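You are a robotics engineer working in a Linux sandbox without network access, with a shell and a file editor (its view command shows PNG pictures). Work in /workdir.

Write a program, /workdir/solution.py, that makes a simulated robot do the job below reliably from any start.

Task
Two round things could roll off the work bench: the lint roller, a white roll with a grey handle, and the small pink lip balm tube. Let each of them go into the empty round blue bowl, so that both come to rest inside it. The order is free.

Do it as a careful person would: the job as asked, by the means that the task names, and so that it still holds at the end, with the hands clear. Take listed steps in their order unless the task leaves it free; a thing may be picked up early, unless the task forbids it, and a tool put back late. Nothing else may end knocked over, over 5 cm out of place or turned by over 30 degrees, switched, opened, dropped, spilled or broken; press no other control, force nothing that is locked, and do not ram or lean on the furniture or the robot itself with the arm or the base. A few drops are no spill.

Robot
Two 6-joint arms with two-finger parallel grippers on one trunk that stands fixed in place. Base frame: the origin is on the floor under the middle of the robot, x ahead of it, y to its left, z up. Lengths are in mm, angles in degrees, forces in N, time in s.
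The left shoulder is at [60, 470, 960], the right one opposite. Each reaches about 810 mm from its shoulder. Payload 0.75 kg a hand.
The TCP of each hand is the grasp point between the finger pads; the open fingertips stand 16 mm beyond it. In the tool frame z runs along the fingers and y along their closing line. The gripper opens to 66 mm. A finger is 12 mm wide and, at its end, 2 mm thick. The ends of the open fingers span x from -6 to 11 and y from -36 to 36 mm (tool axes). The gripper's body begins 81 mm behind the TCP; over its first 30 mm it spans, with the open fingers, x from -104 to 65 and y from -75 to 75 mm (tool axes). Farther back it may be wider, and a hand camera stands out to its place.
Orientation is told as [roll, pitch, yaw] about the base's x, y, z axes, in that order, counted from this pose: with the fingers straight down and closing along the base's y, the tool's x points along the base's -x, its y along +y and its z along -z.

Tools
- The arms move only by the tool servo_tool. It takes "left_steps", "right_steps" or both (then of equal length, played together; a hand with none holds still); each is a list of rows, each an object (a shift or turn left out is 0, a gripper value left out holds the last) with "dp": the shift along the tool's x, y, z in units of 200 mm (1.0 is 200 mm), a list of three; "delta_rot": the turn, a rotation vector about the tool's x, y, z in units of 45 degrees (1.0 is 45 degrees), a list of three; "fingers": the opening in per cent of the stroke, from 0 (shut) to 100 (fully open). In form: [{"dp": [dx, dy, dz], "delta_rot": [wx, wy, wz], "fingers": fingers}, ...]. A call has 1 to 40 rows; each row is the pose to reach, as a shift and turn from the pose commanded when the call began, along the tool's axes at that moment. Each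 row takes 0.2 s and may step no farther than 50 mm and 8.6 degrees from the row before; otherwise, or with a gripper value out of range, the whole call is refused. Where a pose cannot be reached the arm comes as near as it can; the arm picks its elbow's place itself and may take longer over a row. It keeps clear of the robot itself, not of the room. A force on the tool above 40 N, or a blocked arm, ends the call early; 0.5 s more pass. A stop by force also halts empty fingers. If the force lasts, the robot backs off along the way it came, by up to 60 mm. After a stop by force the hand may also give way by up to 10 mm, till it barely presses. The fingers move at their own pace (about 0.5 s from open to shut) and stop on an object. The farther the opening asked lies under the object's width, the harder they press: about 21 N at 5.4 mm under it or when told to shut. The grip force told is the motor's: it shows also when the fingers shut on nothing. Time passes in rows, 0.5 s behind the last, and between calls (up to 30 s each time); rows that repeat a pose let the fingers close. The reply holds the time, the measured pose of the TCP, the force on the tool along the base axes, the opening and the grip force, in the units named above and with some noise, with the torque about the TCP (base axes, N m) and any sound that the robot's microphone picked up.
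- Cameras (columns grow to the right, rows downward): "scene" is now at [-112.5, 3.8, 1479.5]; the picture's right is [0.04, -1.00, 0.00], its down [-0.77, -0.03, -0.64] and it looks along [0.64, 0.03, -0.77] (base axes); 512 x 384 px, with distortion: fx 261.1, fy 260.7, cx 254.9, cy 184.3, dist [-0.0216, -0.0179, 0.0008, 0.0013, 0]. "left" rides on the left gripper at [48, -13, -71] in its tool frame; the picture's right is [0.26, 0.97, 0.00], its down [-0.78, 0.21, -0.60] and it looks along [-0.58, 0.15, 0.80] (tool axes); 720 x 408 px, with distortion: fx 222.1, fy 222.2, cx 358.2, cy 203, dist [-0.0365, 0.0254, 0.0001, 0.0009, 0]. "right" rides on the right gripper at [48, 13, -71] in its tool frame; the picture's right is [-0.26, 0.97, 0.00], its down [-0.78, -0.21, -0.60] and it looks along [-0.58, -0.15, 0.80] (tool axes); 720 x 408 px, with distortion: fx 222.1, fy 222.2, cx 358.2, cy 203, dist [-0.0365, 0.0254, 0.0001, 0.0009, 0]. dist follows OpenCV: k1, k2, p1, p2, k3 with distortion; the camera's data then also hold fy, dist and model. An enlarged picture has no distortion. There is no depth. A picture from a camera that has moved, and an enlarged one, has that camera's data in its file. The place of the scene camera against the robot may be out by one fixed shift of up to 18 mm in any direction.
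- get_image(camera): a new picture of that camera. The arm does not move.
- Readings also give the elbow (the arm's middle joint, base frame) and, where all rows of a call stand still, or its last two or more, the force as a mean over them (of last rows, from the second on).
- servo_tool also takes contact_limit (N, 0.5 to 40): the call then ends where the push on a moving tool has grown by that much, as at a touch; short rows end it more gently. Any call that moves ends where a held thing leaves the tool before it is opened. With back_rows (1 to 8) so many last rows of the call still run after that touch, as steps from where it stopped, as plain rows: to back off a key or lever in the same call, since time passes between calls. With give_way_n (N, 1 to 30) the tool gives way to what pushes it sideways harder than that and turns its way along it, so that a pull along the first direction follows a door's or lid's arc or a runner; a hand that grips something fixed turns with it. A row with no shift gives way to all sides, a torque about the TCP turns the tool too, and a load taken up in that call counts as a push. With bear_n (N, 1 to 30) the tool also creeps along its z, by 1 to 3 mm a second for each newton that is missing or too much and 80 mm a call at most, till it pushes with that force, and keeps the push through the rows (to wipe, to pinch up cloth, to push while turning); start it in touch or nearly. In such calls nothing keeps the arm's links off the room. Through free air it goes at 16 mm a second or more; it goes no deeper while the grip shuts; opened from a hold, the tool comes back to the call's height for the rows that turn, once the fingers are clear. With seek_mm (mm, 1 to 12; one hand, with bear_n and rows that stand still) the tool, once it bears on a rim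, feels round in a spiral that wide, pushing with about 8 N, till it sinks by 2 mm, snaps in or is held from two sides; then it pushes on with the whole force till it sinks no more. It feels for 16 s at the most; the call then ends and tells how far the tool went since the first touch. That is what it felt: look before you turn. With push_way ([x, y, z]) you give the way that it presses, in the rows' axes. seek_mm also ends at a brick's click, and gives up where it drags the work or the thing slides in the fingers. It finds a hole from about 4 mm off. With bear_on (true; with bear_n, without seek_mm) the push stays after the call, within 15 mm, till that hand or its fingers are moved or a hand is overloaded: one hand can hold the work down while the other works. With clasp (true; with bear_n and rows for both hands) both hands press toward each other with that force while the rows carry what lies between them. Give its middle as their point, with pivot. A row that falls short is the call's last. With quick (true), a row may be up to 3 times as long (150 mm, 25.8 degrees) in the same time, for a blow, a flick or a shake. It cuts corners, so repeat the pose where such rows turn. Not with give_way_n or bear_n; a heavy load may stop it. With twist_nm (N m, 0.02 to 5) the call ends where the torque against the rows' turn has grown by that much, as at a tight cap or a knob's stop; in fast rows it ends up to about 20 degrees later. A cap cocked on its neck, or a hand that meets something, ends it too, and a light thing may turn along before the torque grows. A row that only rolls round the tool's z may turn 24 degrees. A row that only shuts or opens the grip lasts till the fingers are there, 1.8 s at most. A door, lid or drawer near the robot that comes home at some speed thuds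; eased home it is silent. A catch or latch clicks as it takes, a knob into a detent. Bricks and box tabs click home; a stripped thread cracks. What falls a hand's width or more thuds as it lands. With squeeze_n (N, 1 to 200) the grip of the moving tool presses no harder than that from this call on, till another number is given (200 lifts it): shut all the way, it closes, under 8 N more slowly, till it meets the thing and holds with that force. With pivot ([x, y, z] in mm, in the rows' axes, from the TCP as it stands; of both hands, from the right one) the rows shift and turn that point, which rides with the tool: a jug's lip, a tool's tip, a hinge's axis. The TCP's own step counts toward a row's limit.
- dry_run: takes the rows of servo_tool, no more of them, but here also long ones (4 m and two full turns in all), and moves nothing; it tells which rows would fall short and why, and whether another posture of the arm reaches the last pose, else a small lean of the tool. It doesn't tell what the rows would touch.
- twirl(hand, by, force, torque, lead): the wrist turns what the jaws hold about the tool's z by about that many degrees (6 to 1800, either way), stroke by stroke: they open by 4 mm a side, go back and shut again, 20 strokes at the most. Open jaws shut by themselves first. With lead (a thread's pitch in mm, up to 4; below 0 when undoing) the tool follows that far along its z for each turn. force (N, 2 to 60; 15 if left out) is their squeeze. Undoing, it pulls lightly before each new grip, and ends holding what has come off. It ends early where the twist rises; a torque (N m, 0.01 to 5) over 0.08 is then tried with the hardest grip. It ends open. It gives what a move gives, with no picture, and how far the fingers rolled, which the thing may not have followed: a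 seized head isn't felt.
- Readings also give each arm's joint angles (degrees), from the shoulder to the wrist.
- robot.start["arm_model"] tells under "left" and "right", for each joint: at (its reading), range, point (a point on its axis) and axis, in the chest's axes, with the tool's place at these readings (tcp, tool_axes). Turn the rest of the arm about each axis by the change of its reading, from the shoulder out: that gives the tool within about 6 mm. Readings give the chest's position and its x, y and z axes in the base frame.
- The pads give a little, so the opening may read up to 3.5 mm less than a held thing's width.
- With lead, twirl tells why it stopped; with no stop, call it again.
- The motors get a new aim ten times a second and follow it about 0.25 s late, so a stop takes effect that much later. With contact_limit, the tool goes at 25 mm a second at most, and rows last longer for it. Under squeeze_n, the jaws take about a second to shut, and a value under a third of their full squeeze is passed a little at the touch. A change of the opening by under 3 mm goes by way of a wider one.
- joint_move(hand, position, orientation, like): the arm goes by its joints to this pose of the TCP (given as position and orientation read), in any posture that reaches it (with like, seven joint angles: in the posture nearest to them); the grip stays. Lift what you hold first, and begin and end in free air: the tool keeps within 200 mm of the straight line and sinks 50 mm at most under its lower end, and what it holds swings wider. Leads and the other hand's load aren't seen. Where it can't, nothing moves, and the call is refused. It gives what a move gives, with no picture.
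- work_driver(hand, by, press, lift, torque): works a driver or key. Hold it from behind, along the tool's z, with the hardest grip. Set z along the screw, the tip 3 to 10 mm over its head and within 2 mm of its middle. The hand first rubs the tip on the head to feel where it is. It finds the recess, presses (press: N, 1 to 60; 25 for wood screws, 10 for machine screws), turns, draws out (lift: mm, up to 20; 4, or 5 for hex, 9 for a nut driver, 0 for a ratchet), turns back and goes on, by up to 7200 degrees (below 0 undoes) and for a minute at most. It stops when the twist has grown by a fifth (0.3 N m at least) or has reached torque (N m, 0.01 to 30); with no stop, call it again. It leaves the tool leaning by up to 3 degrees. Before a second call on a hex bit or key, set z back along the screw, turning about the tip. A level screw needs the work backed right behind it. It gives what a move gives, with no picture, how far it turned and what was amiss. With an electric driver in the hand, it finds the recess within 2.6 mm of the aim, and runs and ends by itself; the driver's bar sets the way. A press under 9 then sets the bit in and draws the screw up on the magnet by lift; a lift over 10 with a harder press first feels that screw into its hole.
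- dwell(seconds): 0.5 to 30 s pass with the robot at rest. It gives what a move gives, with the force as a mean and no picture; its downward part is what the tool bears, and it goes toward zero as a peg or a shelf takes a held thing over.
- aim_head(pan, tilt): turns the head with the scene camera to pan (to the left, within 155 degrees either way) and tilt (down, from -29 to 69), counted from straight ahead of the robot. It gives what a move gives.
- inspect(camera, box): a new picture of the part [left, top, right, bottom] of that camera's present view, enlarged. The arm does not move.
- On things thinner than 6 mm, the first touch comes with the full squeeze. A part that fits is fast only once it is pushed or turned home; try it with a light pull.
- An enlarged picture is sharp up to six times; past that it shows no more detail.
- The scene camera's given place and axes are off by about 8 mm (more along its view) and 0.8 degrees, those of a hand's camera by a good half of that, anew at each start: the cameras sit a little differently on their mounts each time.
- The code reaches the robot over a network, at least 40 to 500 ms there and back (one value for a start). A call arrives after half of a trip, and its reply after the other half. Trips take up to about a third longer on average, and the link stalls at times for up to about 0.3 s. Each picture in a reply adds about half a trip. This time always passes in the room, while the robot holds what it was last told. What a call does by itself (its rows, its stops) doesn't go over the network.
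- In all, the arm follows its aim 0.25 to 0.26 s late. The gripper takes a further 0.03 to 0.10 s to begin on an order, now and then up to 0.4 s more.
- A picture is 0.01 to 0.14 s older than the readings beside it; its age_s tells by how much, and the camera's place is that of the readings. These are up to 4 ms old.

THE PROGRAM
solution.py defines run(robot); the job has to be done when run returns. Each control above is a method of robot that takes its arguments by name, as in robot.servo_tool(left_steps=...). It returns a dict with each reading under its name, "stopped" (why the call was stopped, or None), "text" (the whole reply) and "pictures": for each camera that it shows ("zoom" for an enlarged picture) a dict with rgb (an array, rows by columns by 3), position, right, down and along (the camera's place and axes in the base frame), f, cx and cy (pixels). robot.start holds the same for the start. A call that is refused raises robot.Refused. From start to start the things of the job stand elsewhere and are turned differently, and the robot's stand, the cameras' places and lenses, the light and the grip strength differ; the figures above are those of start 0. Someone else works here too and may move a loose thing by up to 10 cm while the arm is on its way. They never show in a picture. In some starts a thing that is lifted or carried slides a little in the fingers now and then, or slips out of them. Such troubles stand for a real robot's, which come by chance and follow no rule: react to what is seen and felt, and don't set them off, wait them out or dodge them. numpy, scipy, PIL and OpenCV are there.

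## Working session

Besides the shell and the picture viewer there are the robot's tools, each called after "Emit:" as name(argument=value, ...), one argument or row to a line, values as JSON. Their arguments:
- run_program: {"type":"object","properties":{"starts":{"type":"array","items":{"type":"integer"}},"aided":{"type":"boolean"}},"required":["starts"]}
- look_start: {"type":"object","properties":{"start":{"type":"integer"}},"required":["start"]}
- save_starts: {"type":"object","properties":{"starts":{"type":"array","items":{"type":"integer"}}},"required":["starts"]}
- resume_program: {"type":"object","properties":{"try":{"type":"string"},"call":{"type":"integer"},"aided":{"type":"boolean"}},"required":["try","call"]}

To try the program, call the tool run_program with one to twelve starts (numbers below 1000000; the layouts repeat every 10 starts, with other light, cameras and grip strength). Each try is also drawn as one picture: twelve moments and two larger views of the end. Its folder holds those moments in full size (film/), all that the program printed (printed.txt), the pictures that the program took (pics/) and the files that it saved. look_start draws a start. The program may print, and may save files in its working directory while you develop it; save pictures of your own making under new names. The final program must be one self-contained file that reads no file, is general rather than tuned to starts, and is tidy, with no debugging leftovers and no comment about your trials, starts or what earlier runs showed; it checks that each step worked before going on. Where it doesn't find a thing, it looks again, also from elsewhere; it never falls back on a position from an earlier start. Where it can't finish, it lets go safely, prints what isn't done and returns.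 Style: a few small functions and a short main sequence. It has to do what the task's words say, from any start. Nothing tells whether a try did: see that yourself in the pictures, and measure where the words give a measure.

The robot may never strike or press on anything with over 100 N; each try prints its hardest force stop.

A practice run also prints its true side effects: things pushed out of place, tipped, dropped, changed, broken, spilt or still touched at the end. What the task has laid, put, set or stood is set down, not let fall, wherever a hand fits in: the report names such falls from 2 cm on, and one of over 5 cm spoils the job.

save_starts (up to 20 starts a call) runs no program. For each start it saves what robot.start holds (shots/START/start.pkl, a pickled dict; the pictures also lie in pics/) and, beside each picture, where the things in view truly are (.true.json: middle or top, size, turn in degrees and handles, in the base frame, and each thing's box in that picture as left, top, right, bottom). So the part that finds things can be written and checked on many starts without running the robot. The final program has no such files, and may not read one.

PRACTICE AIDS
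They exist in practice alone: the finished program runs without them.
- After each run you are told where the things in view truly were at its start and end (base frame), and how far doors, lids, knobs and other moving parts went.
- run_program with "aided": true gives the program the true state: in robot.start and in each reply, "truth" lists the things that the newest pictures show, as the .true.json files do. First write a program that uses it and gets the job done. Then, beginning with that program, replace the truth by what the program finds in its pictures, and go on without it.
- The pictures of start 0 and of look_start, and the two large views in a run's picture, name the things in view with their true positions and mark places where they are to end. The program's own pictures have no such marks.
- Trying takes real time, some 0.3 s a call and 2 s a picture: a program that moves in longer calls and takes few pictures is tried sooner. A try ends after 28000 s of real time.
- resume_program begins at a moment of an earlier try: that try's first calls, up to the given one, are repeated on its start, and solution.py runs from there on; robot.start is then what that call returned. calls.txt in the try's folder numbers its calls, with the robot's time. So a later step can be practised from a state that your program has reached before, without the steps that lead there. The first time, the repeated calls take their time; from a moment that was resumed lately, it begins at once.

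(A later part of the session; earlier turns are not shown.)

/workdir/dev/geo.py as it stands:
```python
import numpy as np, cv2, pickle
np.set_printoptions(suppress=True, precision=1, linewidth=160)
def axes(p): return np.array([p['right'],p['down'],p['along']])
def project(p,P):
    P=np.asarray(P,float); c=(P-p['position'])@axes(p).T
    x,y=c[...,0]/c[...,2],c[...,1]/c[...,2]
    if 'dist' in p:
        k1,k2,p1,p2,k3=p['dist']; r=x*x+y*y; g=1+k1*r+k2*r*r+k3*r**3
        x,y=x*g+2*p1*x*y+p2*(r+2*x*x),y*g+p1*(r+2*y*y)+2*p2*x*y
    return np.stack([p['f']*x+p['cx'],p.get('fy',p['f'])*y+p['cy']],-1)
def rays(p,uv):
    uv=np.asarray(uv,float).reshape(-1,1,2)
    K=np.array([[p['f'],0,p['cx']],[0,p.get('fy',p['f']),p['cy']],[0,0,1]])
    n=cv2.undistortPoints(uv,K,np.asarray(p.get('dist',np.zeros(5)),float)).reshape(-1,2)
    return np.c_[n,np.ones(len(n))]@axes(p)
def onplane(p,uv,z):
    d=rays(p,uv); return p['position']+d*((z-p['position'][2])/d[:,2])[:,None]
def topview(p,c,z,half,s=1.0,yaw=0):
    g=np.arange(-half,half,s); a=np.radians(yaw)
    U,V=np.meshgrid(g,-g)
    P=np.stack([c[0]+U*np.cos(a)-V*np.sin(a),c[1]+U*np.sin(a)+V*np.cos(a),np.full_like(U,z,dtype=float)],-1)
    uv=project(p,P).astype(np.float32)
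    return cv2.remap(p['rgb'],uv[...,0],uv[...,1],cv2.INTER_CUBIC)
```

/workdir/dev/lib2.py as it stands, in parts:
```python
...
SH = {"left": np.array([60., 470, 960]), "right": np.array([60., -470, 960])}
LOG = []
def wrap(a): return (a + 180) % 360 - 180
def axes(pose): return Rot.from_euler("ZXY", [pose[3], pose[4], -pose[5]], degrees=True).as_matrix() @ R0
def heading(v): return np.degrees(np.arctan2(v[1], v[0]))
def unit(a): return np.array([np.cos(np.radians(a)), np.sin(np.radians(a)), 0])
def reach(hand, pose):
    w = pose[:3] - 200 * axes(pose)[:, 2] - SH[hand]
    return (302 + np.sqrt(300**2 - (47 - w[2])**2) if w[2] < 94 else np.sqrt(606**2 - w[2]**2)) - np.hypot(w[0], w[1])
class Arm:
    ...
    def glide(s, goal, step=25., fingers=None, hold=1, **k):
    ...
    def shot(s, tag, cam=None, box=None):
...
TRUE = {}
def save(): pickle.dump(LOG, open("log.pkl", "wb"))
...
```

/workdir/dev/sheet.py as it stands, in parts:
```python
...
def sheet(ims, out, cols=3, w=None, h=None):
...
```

View /workdir/pics/a.png

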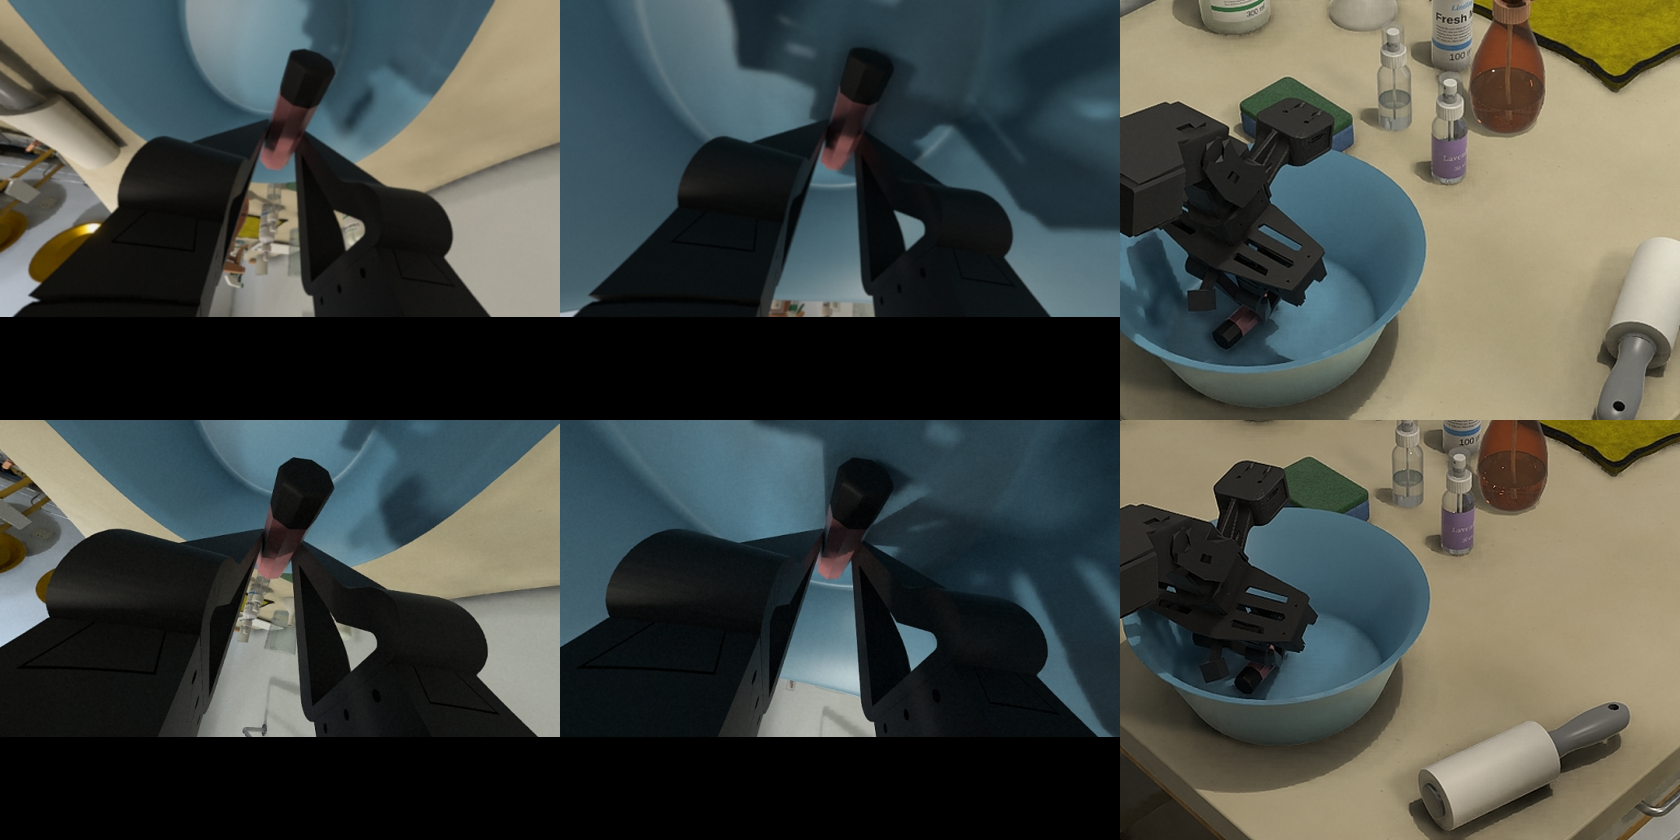

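Emit:
run_program(
  starts=[0],
  aided=true,
)

```text
start 0: the program ran to its end; ended at 35 s after 25 calls; force stops 0; side effects: none; picture: runs/006_start0/film.png
truly, at the start (base frame, mm): lint roller middle [528.0, -178.0, 786.0], turned -20.0 degrees; blue wash bowl middle [566.0, 113.0, 806.0], turned -135.0 degrees; pink lip balm tube middle [344.0, 51.0, 770.0], turned -135.0 degrees
truly, at the end (base frame, mm): lint roller middle [528.0, -178.0, 786.0], turned -20.0 degrees; blue wash bowl middle [566.0, 113.0, 806.0], turned -135.0 degrees; pink lip balm tube middle [344.0, 51.0, 770.0], turned -135.0 degrees; clear spray hood middle [757.0, -35.0, 855.0], turned -50.0 degrees; lavender mist bottle button middle [757.0, -35.0, 857.0], slid to -0.0 (shut 0.0, open 4.0); lavender mist pump middle [757.0, -35.0, 808.0], turned -50.0 degrees
truly, parts that move: lavender mist bottle button slides from 0 (shut) to 4 (open) mm: -0 at the start, -0 to -0 on the way, -0 at the end
2.8 at [ 380.1   59.5 1059.9  -89.2   46.    61. ] lag [ 0.1 -0.5  9.9  0.8  1.   1. ] F [0.1, -2.9, 5.5] gap 66.1 
a {'lint': ([528.0, -178.0, 786.0], -20.0, 0), 'blue': ([566.0, 113.0, 806.0], -135.0, 0), 'pink': ([344.0, 51.0, 770.0], -135.0, 90)}
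   l 16.1 at [ 378.2   59.8 1056.8  -90.3    1.2   90.3] lag [-1.8 -0.2  6.8 -0.3  1.2  0.3] F [-1.7, 0.3, 4.5] gap 66.1 
top {'lint': ([528.0, -178.0, 786.0], -20.0, 0), 'blue': ([566.0, 113.0, 806.0], -135.0, 0), 'pink': ([344.0, 51.0, 770.0], -135.0, 90)}
   l 18.5 at [ 378.8   60.1 1056.5  -90.2    0.7   90.3] lag [-1.2  0.1  6.5 -0.2  0.7  0.3] F [3.8, -1.5, 3.8] gap 19.4 
top20 {'lint': ([528.0, -178.0, 786.0], -20.0, 0), 'blue': ([566.0, 113.0, 806.0], -135.0, 0), 'pink': ([344.0, 51.0, 770.0], -135.0, 90)}
   l 21.3 at [ 378.9   60.2 1055.6  -90.2    0.3   90.2] lag [-1.1  0.2  5.6 -0.2  0.3  0.2] F [-4.3, 0.3, 3.3] gap 66.1 
   l 23.2 at [ 379.6   61.  1036.2  -90.2   -1.2   59.2] lag [ -0.4   1.  -13.8  -0.2  -1.2  -0.8] F [-1.1, 2.1, -9.1] gap 66.1 
b {'lint': ([528.0, -178.0, 786.0], -20.0, 0), 'blue': ([566.0, 113.0, 806.0], -135.0, 0), 'pink': ([344.0, 51.0, 770.0], -135.0, 90)}
   l 25.7 at [ 376.9   60.8 1052.4  -90.1  -44.6   60.1] lag [-3.1  0.8  2.4 -0.1  0.4  0.1] F [-17.5, 8.7, -1.9] gap 66.1 
c {'lint': ([528.0, -178.0, 786.0], -20.0, 0), 'blue': ([566.0, 113.0, 806.0], -135.0, 0), 'pink': ([344.0, 51.0, 770.0], -135.0, 90)}
   l 28.3 at [ 383.1   59.9 1042.2  -90.    -1.1   59.5] lag [ 3.1 -0.1 -7.8 -0.  -1.1 -0.5] F [14.3, -9.5, -0.1] gap 66.1 
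   l 33.0 at [ 299.   161.6 1002.4  -20.3    0.     0.8] lag [-1.   1.6  2.4 -0.3  0.   0.8] F [-8.7, 10.4, -4.2] gap 66.1 
d {'lint': ([528.0, -178.0, 786.0], -20.0, 0), 'blue': ([566.0, 113.0, 806.0], -135.0, 0), 'pink': ([344.0, 51.0, 770.0], -135.0, 90)}
time_s: 35.2
left_position: [433.9, 111.2, 1074.7]
left_orientation: [-0.2, -0.3, -19.9]
left_contact_force: [-12.7, 11.7, -7.2]
left_moment: [-0.18, -0.29, 0.04]
left_finger_gap: 66.1
left_gripper_force: 0.1
left_joint angles: [43.8, 44.6, 0.0, 17.0, 0.1, 118.1, 23.9]
left_elbow: [243.1, 295.0, 1132.0]
left hand out of reach, approached as far as the arm can: row 4 (row 4: the arm is stretched; short by 18.0 mm and 0.0 degrees)
right_position: [259.2, -381.0, 1059.4]
right_orientation: [0.6, 0.1, 29.8]
right_contact_force: [3.1, 1.7, 0.3]
right_moment: [-0.01, 0.04, -0.02]
right_finger_gap: 66.1
right_gripper_force: 0.0
right_joint angles: [23.6, -26.6, 0.0, 115.8, 0.5, 91.0, -6.3]
right_el
```

```bash
cd /workdir; python3 - <<'E'
import sys; sys.path.insert(0,'dev')
from geo import *; from sheet import sheet
import lib2
L=pickle.load(open('runs/006_start0/log.pkl','rb'))
ims=[]
for e in L:
    if e['tag'] in ('top20','b'): continue
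    p=e['pic']; A=lib2.axes(e['pose']); T=e['pose'][:3]
    v=T-70*A[:,2]-p['position']; v/=np.linalg.norm(v); vt=A.T@v
    k=1 if abs(vt[0])>abs(vt[1]) else 0
    print(e['tag'],vt.round(2),'horizontal axis','xy'[k])
    s=.45; g=np.arange(-130,130,s); h=np.arange(-190,40,s); U,V=np.meshgrid(g,h)
    uv=project(p,T+U[...,None]*A[:,k]+V[...,None]*A[:,2]).astype(np.float32)
    im=cv2.remap(p['rgb'],uv[...,0],uv[...,1],cv2.INTER_CUBIC)[...,::-1]
    im=(255*(im/255)**.6).astype(np.uint8).copy()
    for a in range(-120,130,20):
        for b in range(-180,40,20): cv2.circle(im,(int((a+130)/s),int((b+190)/s)),3 if a==b==0 else 1,(0,0,255),-1)
    ims.append(im)
sheet(ims,'pics/a.png',2)
E
```

```text
a [0.9 0.1 0.3] horizontal axis y
top [ 0.7  0.7 -0.2] horizontal axis x
c [ 0.   1.  -0.2] horizontal axis x
d [-0.5  0.5  0.7] horizontal axis y
```

View /workdir/pics/a.png

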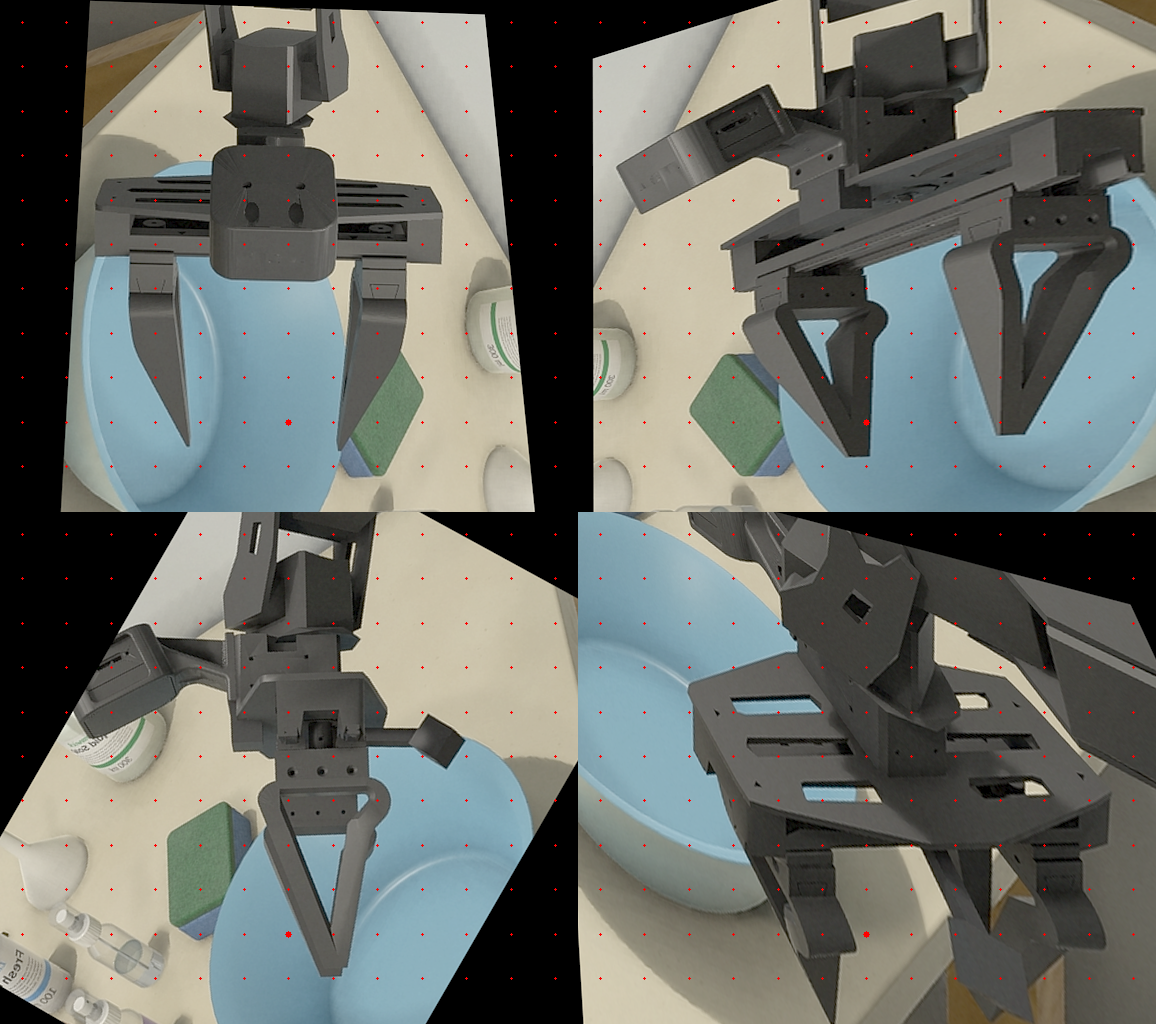

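```bash
cd /workdir; sed -i 's/^LOG = \[\]/LOG = []\nimport builtins\nTXT = open("trace.txt", "w") if __name__ != "lib2" else None\ndef print(*a): builtins.print(*a, file=TXT, flush=True)/' dev/lib2.py
cat dev/lib2.py - > solution.py <<'E'
PARK = {"left": np.array([260., 380, 1060, -30, 0, 0]), "right": np.array([260., -380, 1060, 30, 0, 0])}
def pull(hand, q):
    q = q.copy()
    while reach(hand, q) < 8: q[:3] -= 2 * unit(heading(q[:3] - 200 * axes(q)[:, 2] - SH[hand]))
    return q
def up(p, z): q = p.copy(); q[2] = z; return q
def back(p, d, x=0): q = p.copy(); q[:3] += x * axes(p)[:, 0] - d * axes(p)[:, 2]; return q
def posed(hand, P, yaw, tilt, spare=15):
    rad = heading(P - SH[hand]); yaw = rad + wrap(yaw - rad)
    for lean in sorted(range(-40, 41, 2), key=abs):
        q = np.r_[P, yaw, lean, tilt]
        if min(reach(hand, q), reach(hand, back(q, 60))) > spare: return q
def hover(a, q, name):
    h = pull(a.h, back(q, 130, 30))
    a.glide(pull(a.h, up(h, 960)), 40); a.glide(h); a.shot("high " + name)
    a.glide(back(q, 65)); a.shot("low " + name)
    a.glide(pull(a.h, up(h, 960)), 40)
def run(robot):
    try: job(robot)
    finally: save()
def job(robot):
    arms = {h: Arm(robot, h) for h in SH}; L, R = arms["left"], arms["right"]
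    for a in arms.values(): a.glide(PARK[a.h], 45)
    robot.aim_head(pan=0, tilt=48)
    L.shot("survey", "scene"); L.shot("surveyzoom", "scene", [140, 90, 400, 285])
    c = np.array(TRUE[BOWL]["centre"]); rad = heading(c - SH["left"])
    t = next(t for t in range(5, 60) if reach("left", np.r_[c[:2], 900, rad, 0, t]) > 10)
    hover(L, posed("left", np.array(TRUE[TUBE]["centre"]) + 6 * unit(-45) + [0, 0, 8], -45, t), TUBE)
    q = np.r_[c[:2], 905, rad, 0, t]
    m = up(q, 940); m[:3] -= 110 * unit(rad); L.glide(m, 35); L.shot("before")
    L.glide(q, 20); L.shot("over"); L.glide(m, 35); L.glide(PARK["left"], 45)
    r = TRUE[ROLLER]; yaw = r["yaw"]; P = np.array(r["centre"]) + 15 * unit(yaw) + [0, 0, 4]
    if abs(wrap(yaw + 30)) > 90: yaw -= 180
    q = posed("right", P, yaw, 0)
    if q is None: q = posed("left", P, yaw, 20); R = L
    hover(R, q, ROLLER)
    R.glide(PARK[R.h], 45)
    L.shot("surveyzoom", "scene", [140, 90, 400, 285])
E
```

```text
(no output)
```

Emit:
run_program(
  starts=[1,2,3,4,5,7,8,9,11,14,16,20],
  aided=true,
)

```text
start 1: the program ran to its end; ended at 34 s after 25 calls; force stops 0; side effects: none; picture: runs/007_start1/film.png
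truly, at the start (base frame, mm): lint roller middle [542.0, -255.0, 786.0], turned -44.0 degrees; blue wash bowl middle [528.0, 49.0, 806.0], turned 147.0 degrees; pink lip balm tube middle [344.0, -19.0, 770.0], turned -135.0 degrees
truly, at the end (base frame, mm): lint roller middle [602.0, -305.0, 786.0], turned -44.0 degrees; blue wash bowl middle [528.0, 49.0, 806.0], turned 147.0 degrees; pink lip balm tube middle [344.0, -19.0, 770.0], turned -135.0 degrees
truly, parts that move: lavender mist bottle button slides from 0 (shut) to 4 (open) mm: -0 at the start, -0 to -0 on the way, -0 at the end; left bench drawer slides from 0 (shut) to 310 (open) mm: 0 at the start, 0 to 0 on the way, 0 at the end; small clear mist bottle button on the bench slides from 0 (shut) to 4 (open) mm: -0 at the start, -0 to -0 on the way, -0 at the end; amber spray bottle trigger on the bench turns from 0 (shut) to 20 (open) degrees: -0 at the start, -0 to -0 on the way, -0 at the end

start 2: the program ran to its end; ended at 36 s after 25 calls; force stops 0; side effects: none; picture: runs/007_start2/film.png
truly, at the start (base frame, mm): lint roller middle [629.0, -192.0, 786.0], turned -48.0 degrees; blue wash bowl middle [601.0, 78.0, 806.0], turned -135.0 degrees; pink lip balm tube middle [380.0, 16.0, 770.0], turned -135.0 degrees
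truly, at the end (base frame, mm): lint roller middle [629.0, -192.0, 786.0], turned -48.0 degrees; blue wash bowl middle [601.0, 78.0, 806.0], turned -135.0 degrees; pink lip balm tube middle [380.0, 16.0, 770.0], turned -135.0 degrees
truly, parts that move: lavender mist bottle button slides from 0 (shut) to 4 (open) mm: -0 at the start, -0 to -0 on the way, -0 at the end; small clear mist bottle button on the bench slides from 0 (shut) to 4 (open) mm: -0 at the start, -0 to -0 on the way, -0 at the end; amber spray bottle trigger on the bench turns from 0 (shut) to 20 (open) degrees: -0 at the start, -0 to -0 on the way, -0 at the end; left bench drawer slides from 0 (shut) to 310 (open) mm: 0 at the start, 0 to 0 on the way, 0 at the end

start 3: the program ran to its end; ended at 31 s after 25 calls; force stops 0; side effects: none; picture: runs/007_start3/film.png
truly, at the start (base frame, mm): lint roller middle [457.0, -120.0, 786.0], turned -47.0 degrees; blue wash bowl middle [619.0, 113.0, 806.0], turned -135.0 degrees; pink lip balm tube middle [380.0, 16.0, 770.0], turned -135.0 degrees
truly, at the end (base frame, mm): lint roller middle [457.0, -120.0, 786.0], turned -47.0 degrees; blue wash bowl middle [619.0, 113.0, 806.0], turned -135.0 degrees; pink lip balm tube middle [380.0, 16.0, 770.0], turned -135.0 degrees
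truly, parts that move: lavender mist bottle button slides from 0 (shut) to 4 (open) mm: -0 at the start, -0 to -0 on the way, -0 at the end; small clear mist bottle button on the bench slides from 0 (shut) to 4 (open) mm: -0 at the start, -0 to -0 on the way, -0 at the end; amber spray bottle trigger on the bench turns from 0 (shut) to 20 (open) degrees: -0 at the start, -0 to -0 on the way, -0 at the end; left bench drawer slides from 0 (shut) to 310 (open) mm: 0 at the start, 0 to 0 on the way, 0 at the end

start 4: the program ran to its end; ended at 36 s after 25 calls; force stops 0; side effects: none; picture: runs/007_start4/film.png
truly, at the start (base frame, mm): lint roller middle [447.0, -175.0, 786.0], turned 131.0 degrees; blue wash bowl middle [581.0, 105.0, 806.0], turned -124.0 degrees; pink lip balm tube middle [344.0, -19.0, 770.0], turned -135.0 degrees
truly, at the end (base frame, mm): lint roller middle [447.0, -175.0, 786.0], turned 131.0 degrees; blue wash bowl middle [581.0, 105.0, 806.0], turned -124.0 degrees; pink lip balm tube middle [344.0, -19.0, 770.0], turned -135.0 degrees
truly, parts that move: lavender mist bottle button slides from 0 (shut) to 4 (open) mm: -0 at the start, -0 to -0 on the way, -0 at the end; left bench drawer slides from 0 (shut) to 310 (open) mm: 0 at the start, 0 to 0 on the way, 0 at the end; small clear mist bottle button on the bench slides from 0 (shut) to 4 (open) mm: -0 at the start, -0 to -0 on the way, -0 at the end; amber spray bottle trigger on the bench turns from 0 (shut) to 20 (open) degrees: -0 at the start, -0 to -0 on the way, -0 at the end

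start 5: the program ran to its end; ended at 36 s after 25 calls; force stops 0; side effects: none; picture: runs/007_start5/film.png
truly, at the start (base frame, mm): lint roller middle [489.0, -112.0, 786.0], turned -63.0 degrees; blue wash bowl middle [591.0, 102.0, 806.0], turned 118.0 degrees; pink lip balm tube middle [380.0, 16.0, 770.0], turned -135.0 degrees
truly, at the end (base frame, mm): lint roller middle [489.0, -112.0, 786.0], turned -63.0 degrees; blue wash bowl middle [591.0, 102.0, 806.0], turned 118.0 degrees; pink lip balm tube middle [380.0, 16.0, 770.0], turned -135.0 degrees
truly, parts that move: lavender mist bottle button slides from 0 (shut) to 4 (open) mm: -0 at the start, -0 to -0 on the way, -0 at the end; small clear mist bottle button on the bench slides from 0 (shut) to 4 (open) mm: -0 at the start, -0 to -0 on the way, -0 at the end; amber spray bottle trigger on the bench turns from 0 (shut) to 20 (open) degrees: -0 at the start, -0 to -0 on the way, -0 at the end; left bench drawer slides from 0 (shut) to 310 (open) mm: 0 at the start, 0 to 0 on the way, 0 at the end

start 7: the program ran to its end; ended at 34 s after 25 calls; force stops 0; side effects: none; picture: runs/007_start7/film.png
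truly, at the start (base frame, mm): lint roller middle [503.0, -93.0, 786.0], turned -35.0 degrees; blue wash bowl middle [641.0, 141.0, 806.0], turned -147.0 degrees; pink lip balm tube middle [415.0, 51.0, 770.0], turned -135.0 degrees
truly, at the end (base frame, mm): lint roller middle [503.0, -93.0, 786.0], turned -35.0 degrees; blue wash bowl middle [641.0, 141.0, 806.0], turned -147.0 degrees; pink lip balm tube middle [415.0, 51.0, 770.0], turned -135.0 degrees
truly, parts that move: lavender mist bottle button slides from 0 (shut) to 4 (open) mm: -0 at the start, -0 to -0 on the way, -0 at the end; small clear mist bottle button on the bench slides from 0 (shut) to 4 (open) mm: -0 at the start, -0 to -0 on the way, -0 at the end; amber spray bottle trigger on the bench turns from 0 (shut) to 20 (open) degrees: -0 at the start, -0 to -0 on the way, -0 at the end; left bench drawer slides from 0 (shut) to 310 (open) mm: 0 at the start, 0 to 0 on the way, 0 at the end

start 8: the program ran to its end; ended at 33 s after 25 calls; force stops 0; side effects: none; picture: runs/007_start8/film.png
truly, at the start (base frame, mm): lint roller middle [446.0, 54.0, 786.0], turned -45.0 degrees; blue wash bowl middle [615.0, 206.0, 806.0], turned -53.0 degrees; pink lip balm tube middle [344.0, 51.0, 770.0], turned -135.0 degrees
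truly, at the end (base frame, mm): lint roller middle [446.0, 54.0, 786.0], turned -45.0 degrees; blue wash bowl middle [615.0, 206.0, 806.0], turned -53.0 degrees; pink lip balm tube middle [344.0, 51.0, 770.0], turned -135.0 degrees
truly, parts that move: lavender mist bottle button slides from 0 (shut) to 4 (open) mm: -0 at the start, -0 to -0 on the way, -0 at the end; left bench drawer slides from 0 (shut) to 310 (open) mm: 0 at the start, 0 to 0 on the way, 0 at the end; small clear mist bottle button on the bench slides from 0 (shut) to 4 (open) mm: -0 at the start, -0 to -0 on the way, -0 at the end; amber spray bottle trigger on the bench turns from 0 (shut) to 20 (open) degrees: -0 at the start, -0 to -0 on the way, -0 at the end; soap pump slides from 0 (shut) to 13 (open) mm: -0 at the start, -0 to -0 on the way, -0 at the end

start 9: the program ran to its end; ended at 41 s after 25 calls; force stops 0; side effects: none; picture: runs/007_start9/film.png
truly, at the start (base frame, mm): lint roller middle [591.0, -137.0, 786.0], turned 129.0 degrees; blue wash bowl middle [636.0, 113.0, 806.0], turned -135.0 degrees; pink lip balm tube middle [415.0, 51.0, 770.0], turned -135.0 degrees
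truly, at the end (base frame, mm): lint roller middle [652.0, -212.0, 786.0], turned 129.0 degrees; blue wash bowl middle [636.0, 113.0, 806.0], turned -135.0 degrees; pink lip balm tube middle [415.0, 51.0, 770.0], turned -135.0 degrees
truly, parts that move: lavender mist bottle button slides from 0 (shut) to 4 (open) mm: -0 at the start, -0 to -0 on the way, -0 at the end; small clear mist bottle button on the bench slides from 0 (shut) to 4 (open) mm: -0 at the start, -0 to -0 on the way, -0 at the end; amber spray bottle trigger on the bench turns from 0 (shut) to 20 (open) degrees: -0 at the start, -0 to -0 on the way, -0 at the end; left bench drawer slides from 0 (shut) to 310 (open) mm: 0 at the start, 0 to 0 on the way, 0 at the end

start 11: the program ran to its end; ended at 36 s after 25 calls; force stops 0; side effects: none; picture: runs/007_start11/film.png
truly, at the start (base frame, mm): lint roller middle [542.0, -255.0, 786.0], turned -44.0 degrees; blue wash bowl middle [528.0, 49.0, 806.0], turned 147.0 degrees; pink lip balm tube middle [344.0, -19.0, 770.0], turned -135.0 degrees
truly, at the end (base frame, mm): lint roller middle [542.0, -255.0, 786.0], turned -44.0 degrees; blue wash bowl middle [528.0, 49.0, 806.0], turned 147.0 degrees; pink lip balm tube middle [344.0, -19.0, 770.0], turned -135.0 degrees
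truly, parts that move: lavender mist bottle button slides from 0 (shut) to 4 (open) mm: -0 at the start, -0 to -0 on the way, -0 at the end; left bench drawer slides from 0 (shut) to 310 (open) mm: 0 at the start, 0 to 0 on the way, 0 at the end; small clear mist bottle button on the bench slides from 0 (shut) to 4 (open) mm: -0 at the start, -0 to -0 on the way, -0 at the end; amber spray bottle trigger on the bench turns from 0 (shut) to 20 (open) degrees: -0 at the start, -0 to -0 on the way, -0 at the end

start 14: the program ran to its end; ended at 32 s after 25 calls; force stops 0; side effects: none; picture: runs/007_start14/film.png
truly, at the start (base frame, mm): lint roller middle [447.0, -175.0, 786.0], turned 131.0 degrees; blue wash bowl middle [581.0, 105.0, 806.0], turned -124.0 degrees; pink lip balm tube middle [344.0, -19.0, 770.0], turned -135.0 degrees
truly, at the end (base frame, mm): lint roller middle [447.0, -175.0, 786.0], turned 131.0 degrees; blue wash bowl middle [581.0, 105.0, 806.0], turned -124.0 degrees; pink lip balm tube middle [344.0, -19.0, 770.0], turned -135.0 degrees
truly, parts that move: lavender mist bottle button slides from 0 (shut) to 4 (open) mm: -0 at the start, -0 to -0 on the way, -0 at the end; left bench drawer slides from 0 (shut) to 310 (open) mm: 0 at the start, 0 to 0 on the way, 0 at the end; small clear mist bottle button on the bench slides from 0 (shut) to 4 (open) mm: -0 at the start, -0 to -0 on the way, -0 at the end; amber spray bottle trigger on the bench turns from 0 (shut) to 20 (open) degrees: -0 at the start, -0 to -0 on the way, -0 at the end

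start 16: the program ran to its end; ended at 41 s after 25 calls; force stops 0; side effects: none; picture: runs/007_start16/film.png
truly, at the start (base frame, mm): lint roller middle [521.0, -90.0, 786.0], turned 122.0 degrees; blue wash bowl middle [636.0, 113.0, 806.0], turned -135.0 degrees; pink lip balm tube middle [415.0, 51.0, 770.0], turned -135.0 degrees
truly, at the end (base frame, mm): lint roller middle [521.0, -90.0, 786.0], turned 122.0 degrees; blue wash bowl middle [682.0, 176.0, 806.0], turned -134.0 degrees; pink lip balm tube middle [415.0, 51.0, 770.0], turned -135.0 degrees
truly, parts that move: lavender mist bottle button slides from 0 (shut) to 4 (open) mm: -0 at the start, -0 to -0 on the way, -0 at the end; small clear mist bottle button on the bench slides from 0 (shut) to 4 (open) mm: -0 at the start, -0 to -0 on the way, -0 at the end; amber spray bottle trigger on the bench turns from 0 (shut) to 20 (open) degrees: -0 at the start, -0 to -0 on the way, -0 at the end; left bench drawer slides from 0 (shut) to 310 (open) mm: 0 at the start, 0 to 0 on the way, 0 at the end

start 20: the program ran to its end; ended at 37 s after 25 calls; force stops 0; side effects: none; picture: runs/007_start20/film.png
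truly, at the start (base frame, mm): lint roller middle [528.0, -178.0, 786.0], turned -20.0 degrees; blue wash bowl middle [566.0, 113.0, 806.0], turned -135.0 degrees; pink lip balm tube middle [344.0, 52.0, 770.0], turned -135.0 degrees
truly, at the end (base frame, mm): lint roller middle [528.0, -178.0, 786.0], turned -20.0 degrees; blue wash bowl middle [566.0, 113.0, 806.0], turned -135.0 degrees; pink lip balm tube middle [344.0, 52.0, 770.0], turned -135.0 degrees
truly, parts that move: lavender mist bottle button slides from 0 (shut) to 4 (open) mm: -0 at the start, -0 to -0 on the way, -0 at the end; left bench drawer slides from 0 (shut) to 310 (open) mm: 0 at the start, 0 to 0 on the way, 0 at the end; small clear mist bottle button on the bench slides from 0 (shut) to 4 (open) mm: -0 at the start, -0 to -0 on the way, -0 at the end; amber spray bottle trigger on the bench turns from 0 (shut) to 20 (open) degrees: -0 at the start, -0 to -0 on the way, -0 at the end
```

```bash
cd /workdir; cat > dev/data.py <<'E'
import pickle, glob
def logs(pat='007_start*'):
    for f in sorted(glob.glob(f'/workdir/runs/{pat}/log.pkl'), key=lambda f:(f.split('/')[-2].split('_')[0], int(f.split('start')[-1].split('/')[0].split('_')[0]))):
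        yield f.split('/')[-2], pickle.load(open(f,'rb'))
E
python3 - <<'E'
import sys; sys.path.insert(0,'dev')
from geo import *; from sheet import sheet; from data import logs
D=list(logs())
sheet([[e for e in L if e['tag']=='surveyzoom'][-1]['pic']['rgb'][...,::-1] for n,L in D],'pics/a.png',4,440)
sheet([e['pic']['rgb'][...,::-1] for n,L in D[:9] for e in L if 'roller' in e['tag']],'pics/b.png',4,460)
E
```

```text
(no output)
```

View /workdir/pics/a.png

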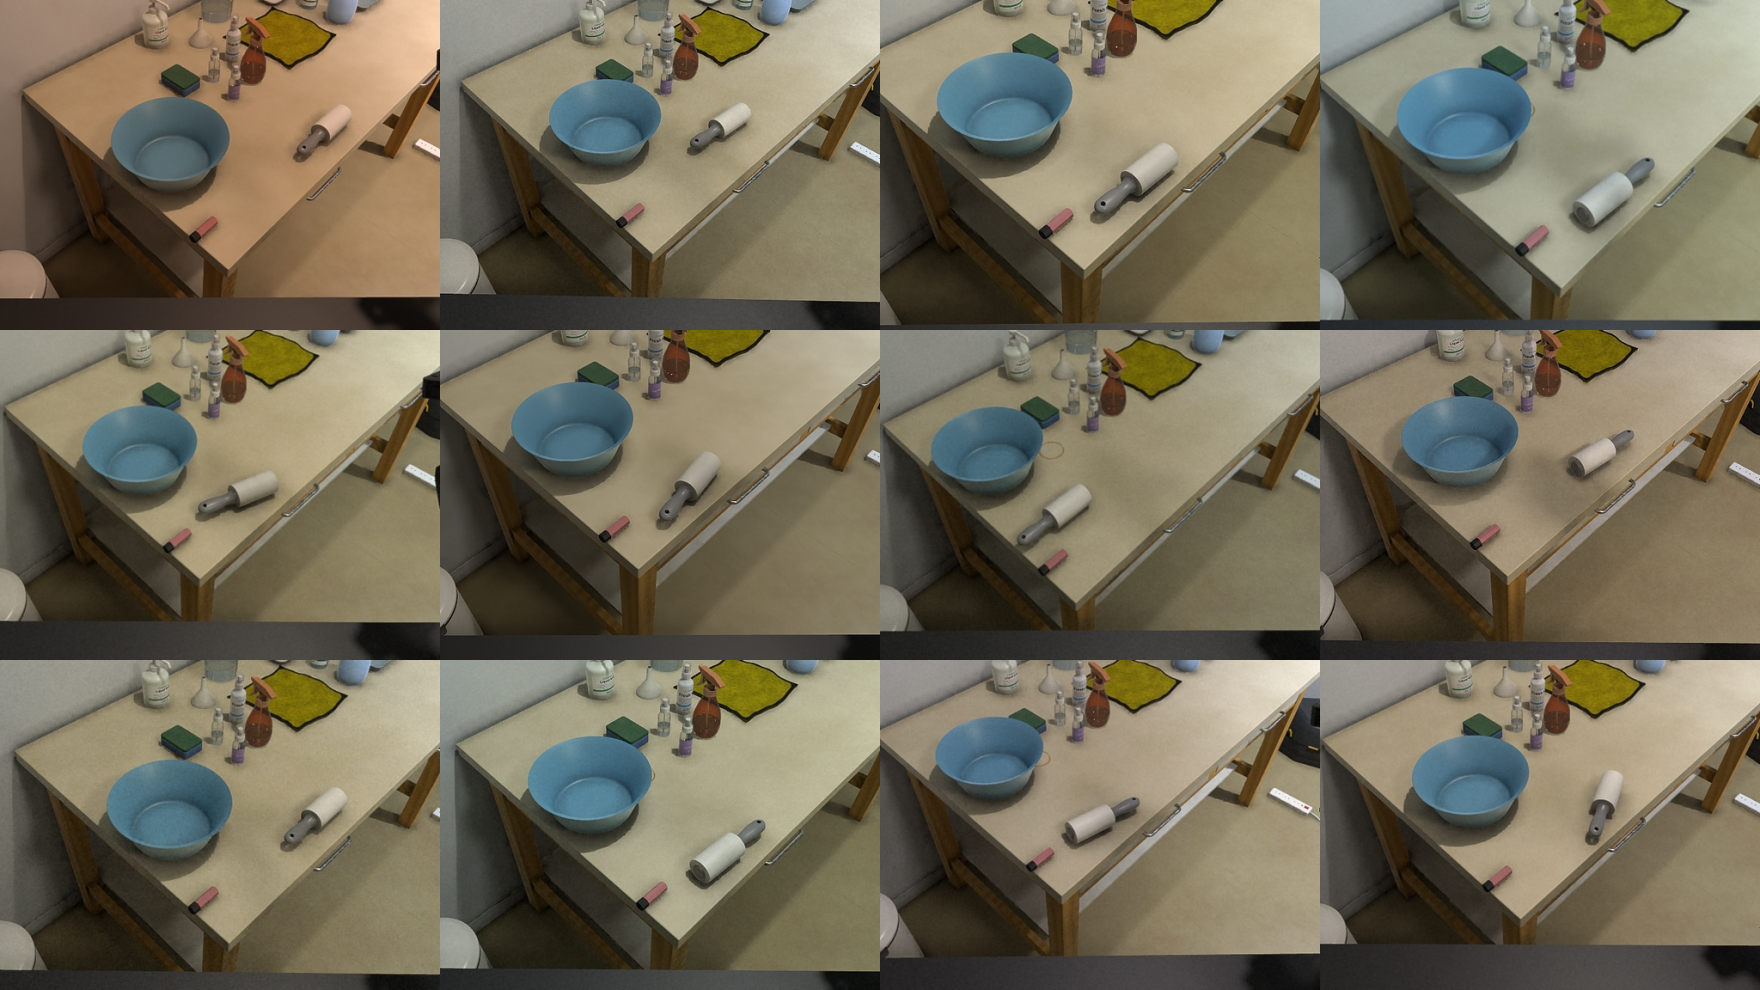

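View /workdir/pics/b.png

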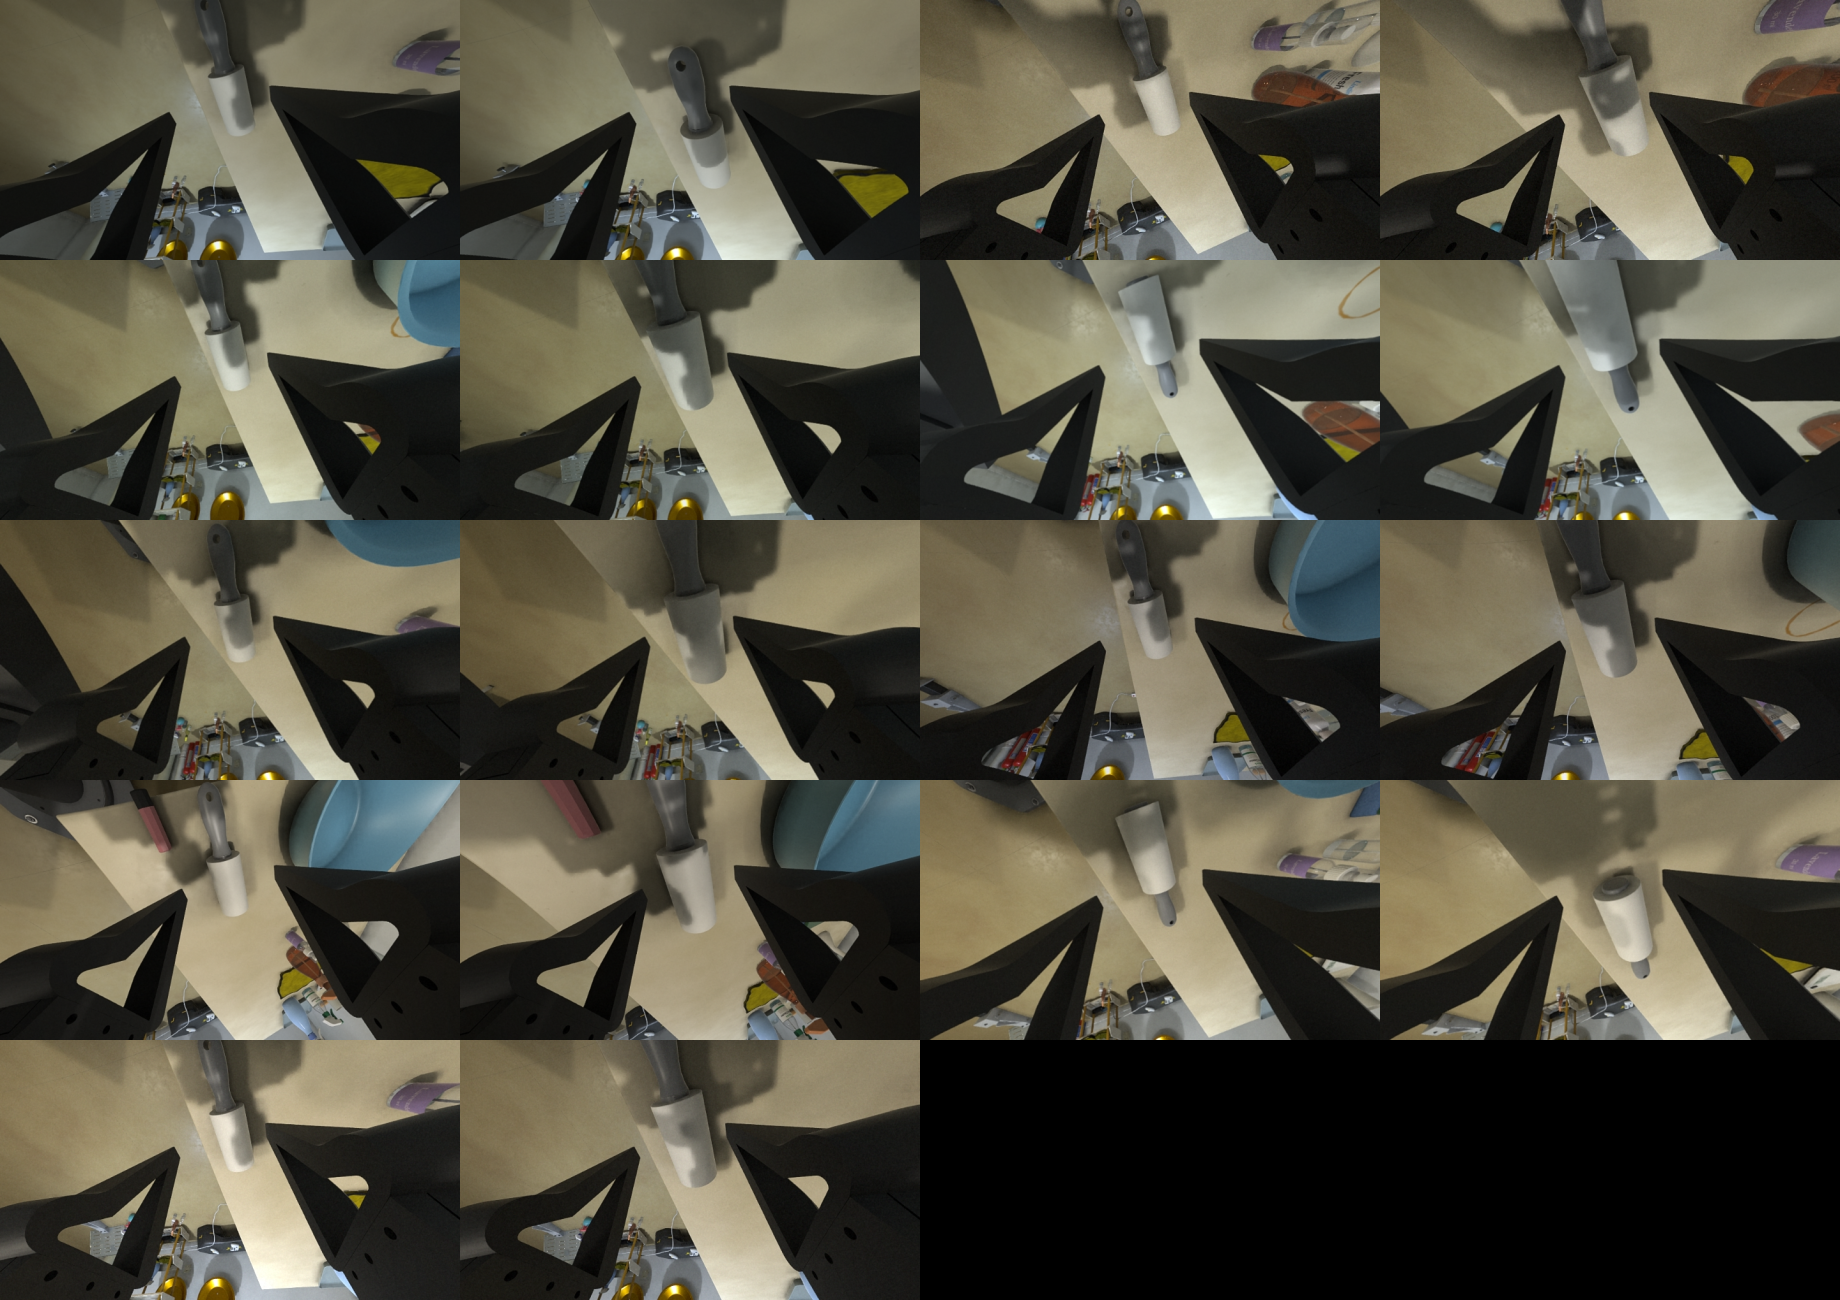

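```bash
cd /workdir; python3 - <<'E'
import sys; sys.path.insert(0,'dev')
from geo import *; from sheet import sheet; from data import logs
D=list(logs())
def chroma(rgb,s=1.2):
    l=np.log(cv2.GaussianBlur(rgb.astype(np.float32),(0,0),s)+4)
    return l[...,2]-(l[...,0]+l[...,1])/2, l[...,0]-l[...,1], l.mean(-1)
def vis(rgb,ref):
    b,r,l=chroma(rgb)
    b0,r0=np.median(b[ref]),np.median(r[ref])
    return cv2.applyColorMap(np.clip((b-b0+.1)/.5*255,0,255).astype(np.uint8),cv2.COLORMAP_TURBO),b0,r0
ims=[]
for n,L in D[:8]:
    e=[e for e in L if e['tag']=='surveyzoom'][0]; im,b0,r0=vis(e['pic']['rgb'],np.s_[120:260,150:400]); ims.append(im[60:350]); print(n,b0,r0,end=' | ')
    e=[e for e in L if e['tag']=='low lint roller'][0]; im,b0,r0=vis(e['pic']['rgb'],np.s_[0:200,250:500]); ims.append(im[:290,110:622]); print(b0,r0)
sheet(ims,'pics/a.png',4,440)
E
```

```text
007_start1 -0.42319477 0.23083353 | -0.19717515 0.024971724
007_start2 -0.23901725 0.06549168 | -0.25037503 0.0626266
007_start3 -0.22797322 0.07010794 | -0.19736075 0.0038311481
007_start4 -0.12915635 -0.006584406 | -0.10966563 -0.016337633
007_start5 -0.2898519 0.080770254 | -0.25350606 0.046352386
007_start7 -0.258384 0.08133459 | -0.21557534 0.052829504
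007_start8 -0.24944901 0.06176281 | -0.25374556 0.070556045
007_start9 -0.24547863 0.102434635 | -0.28223944 0.07020855
```

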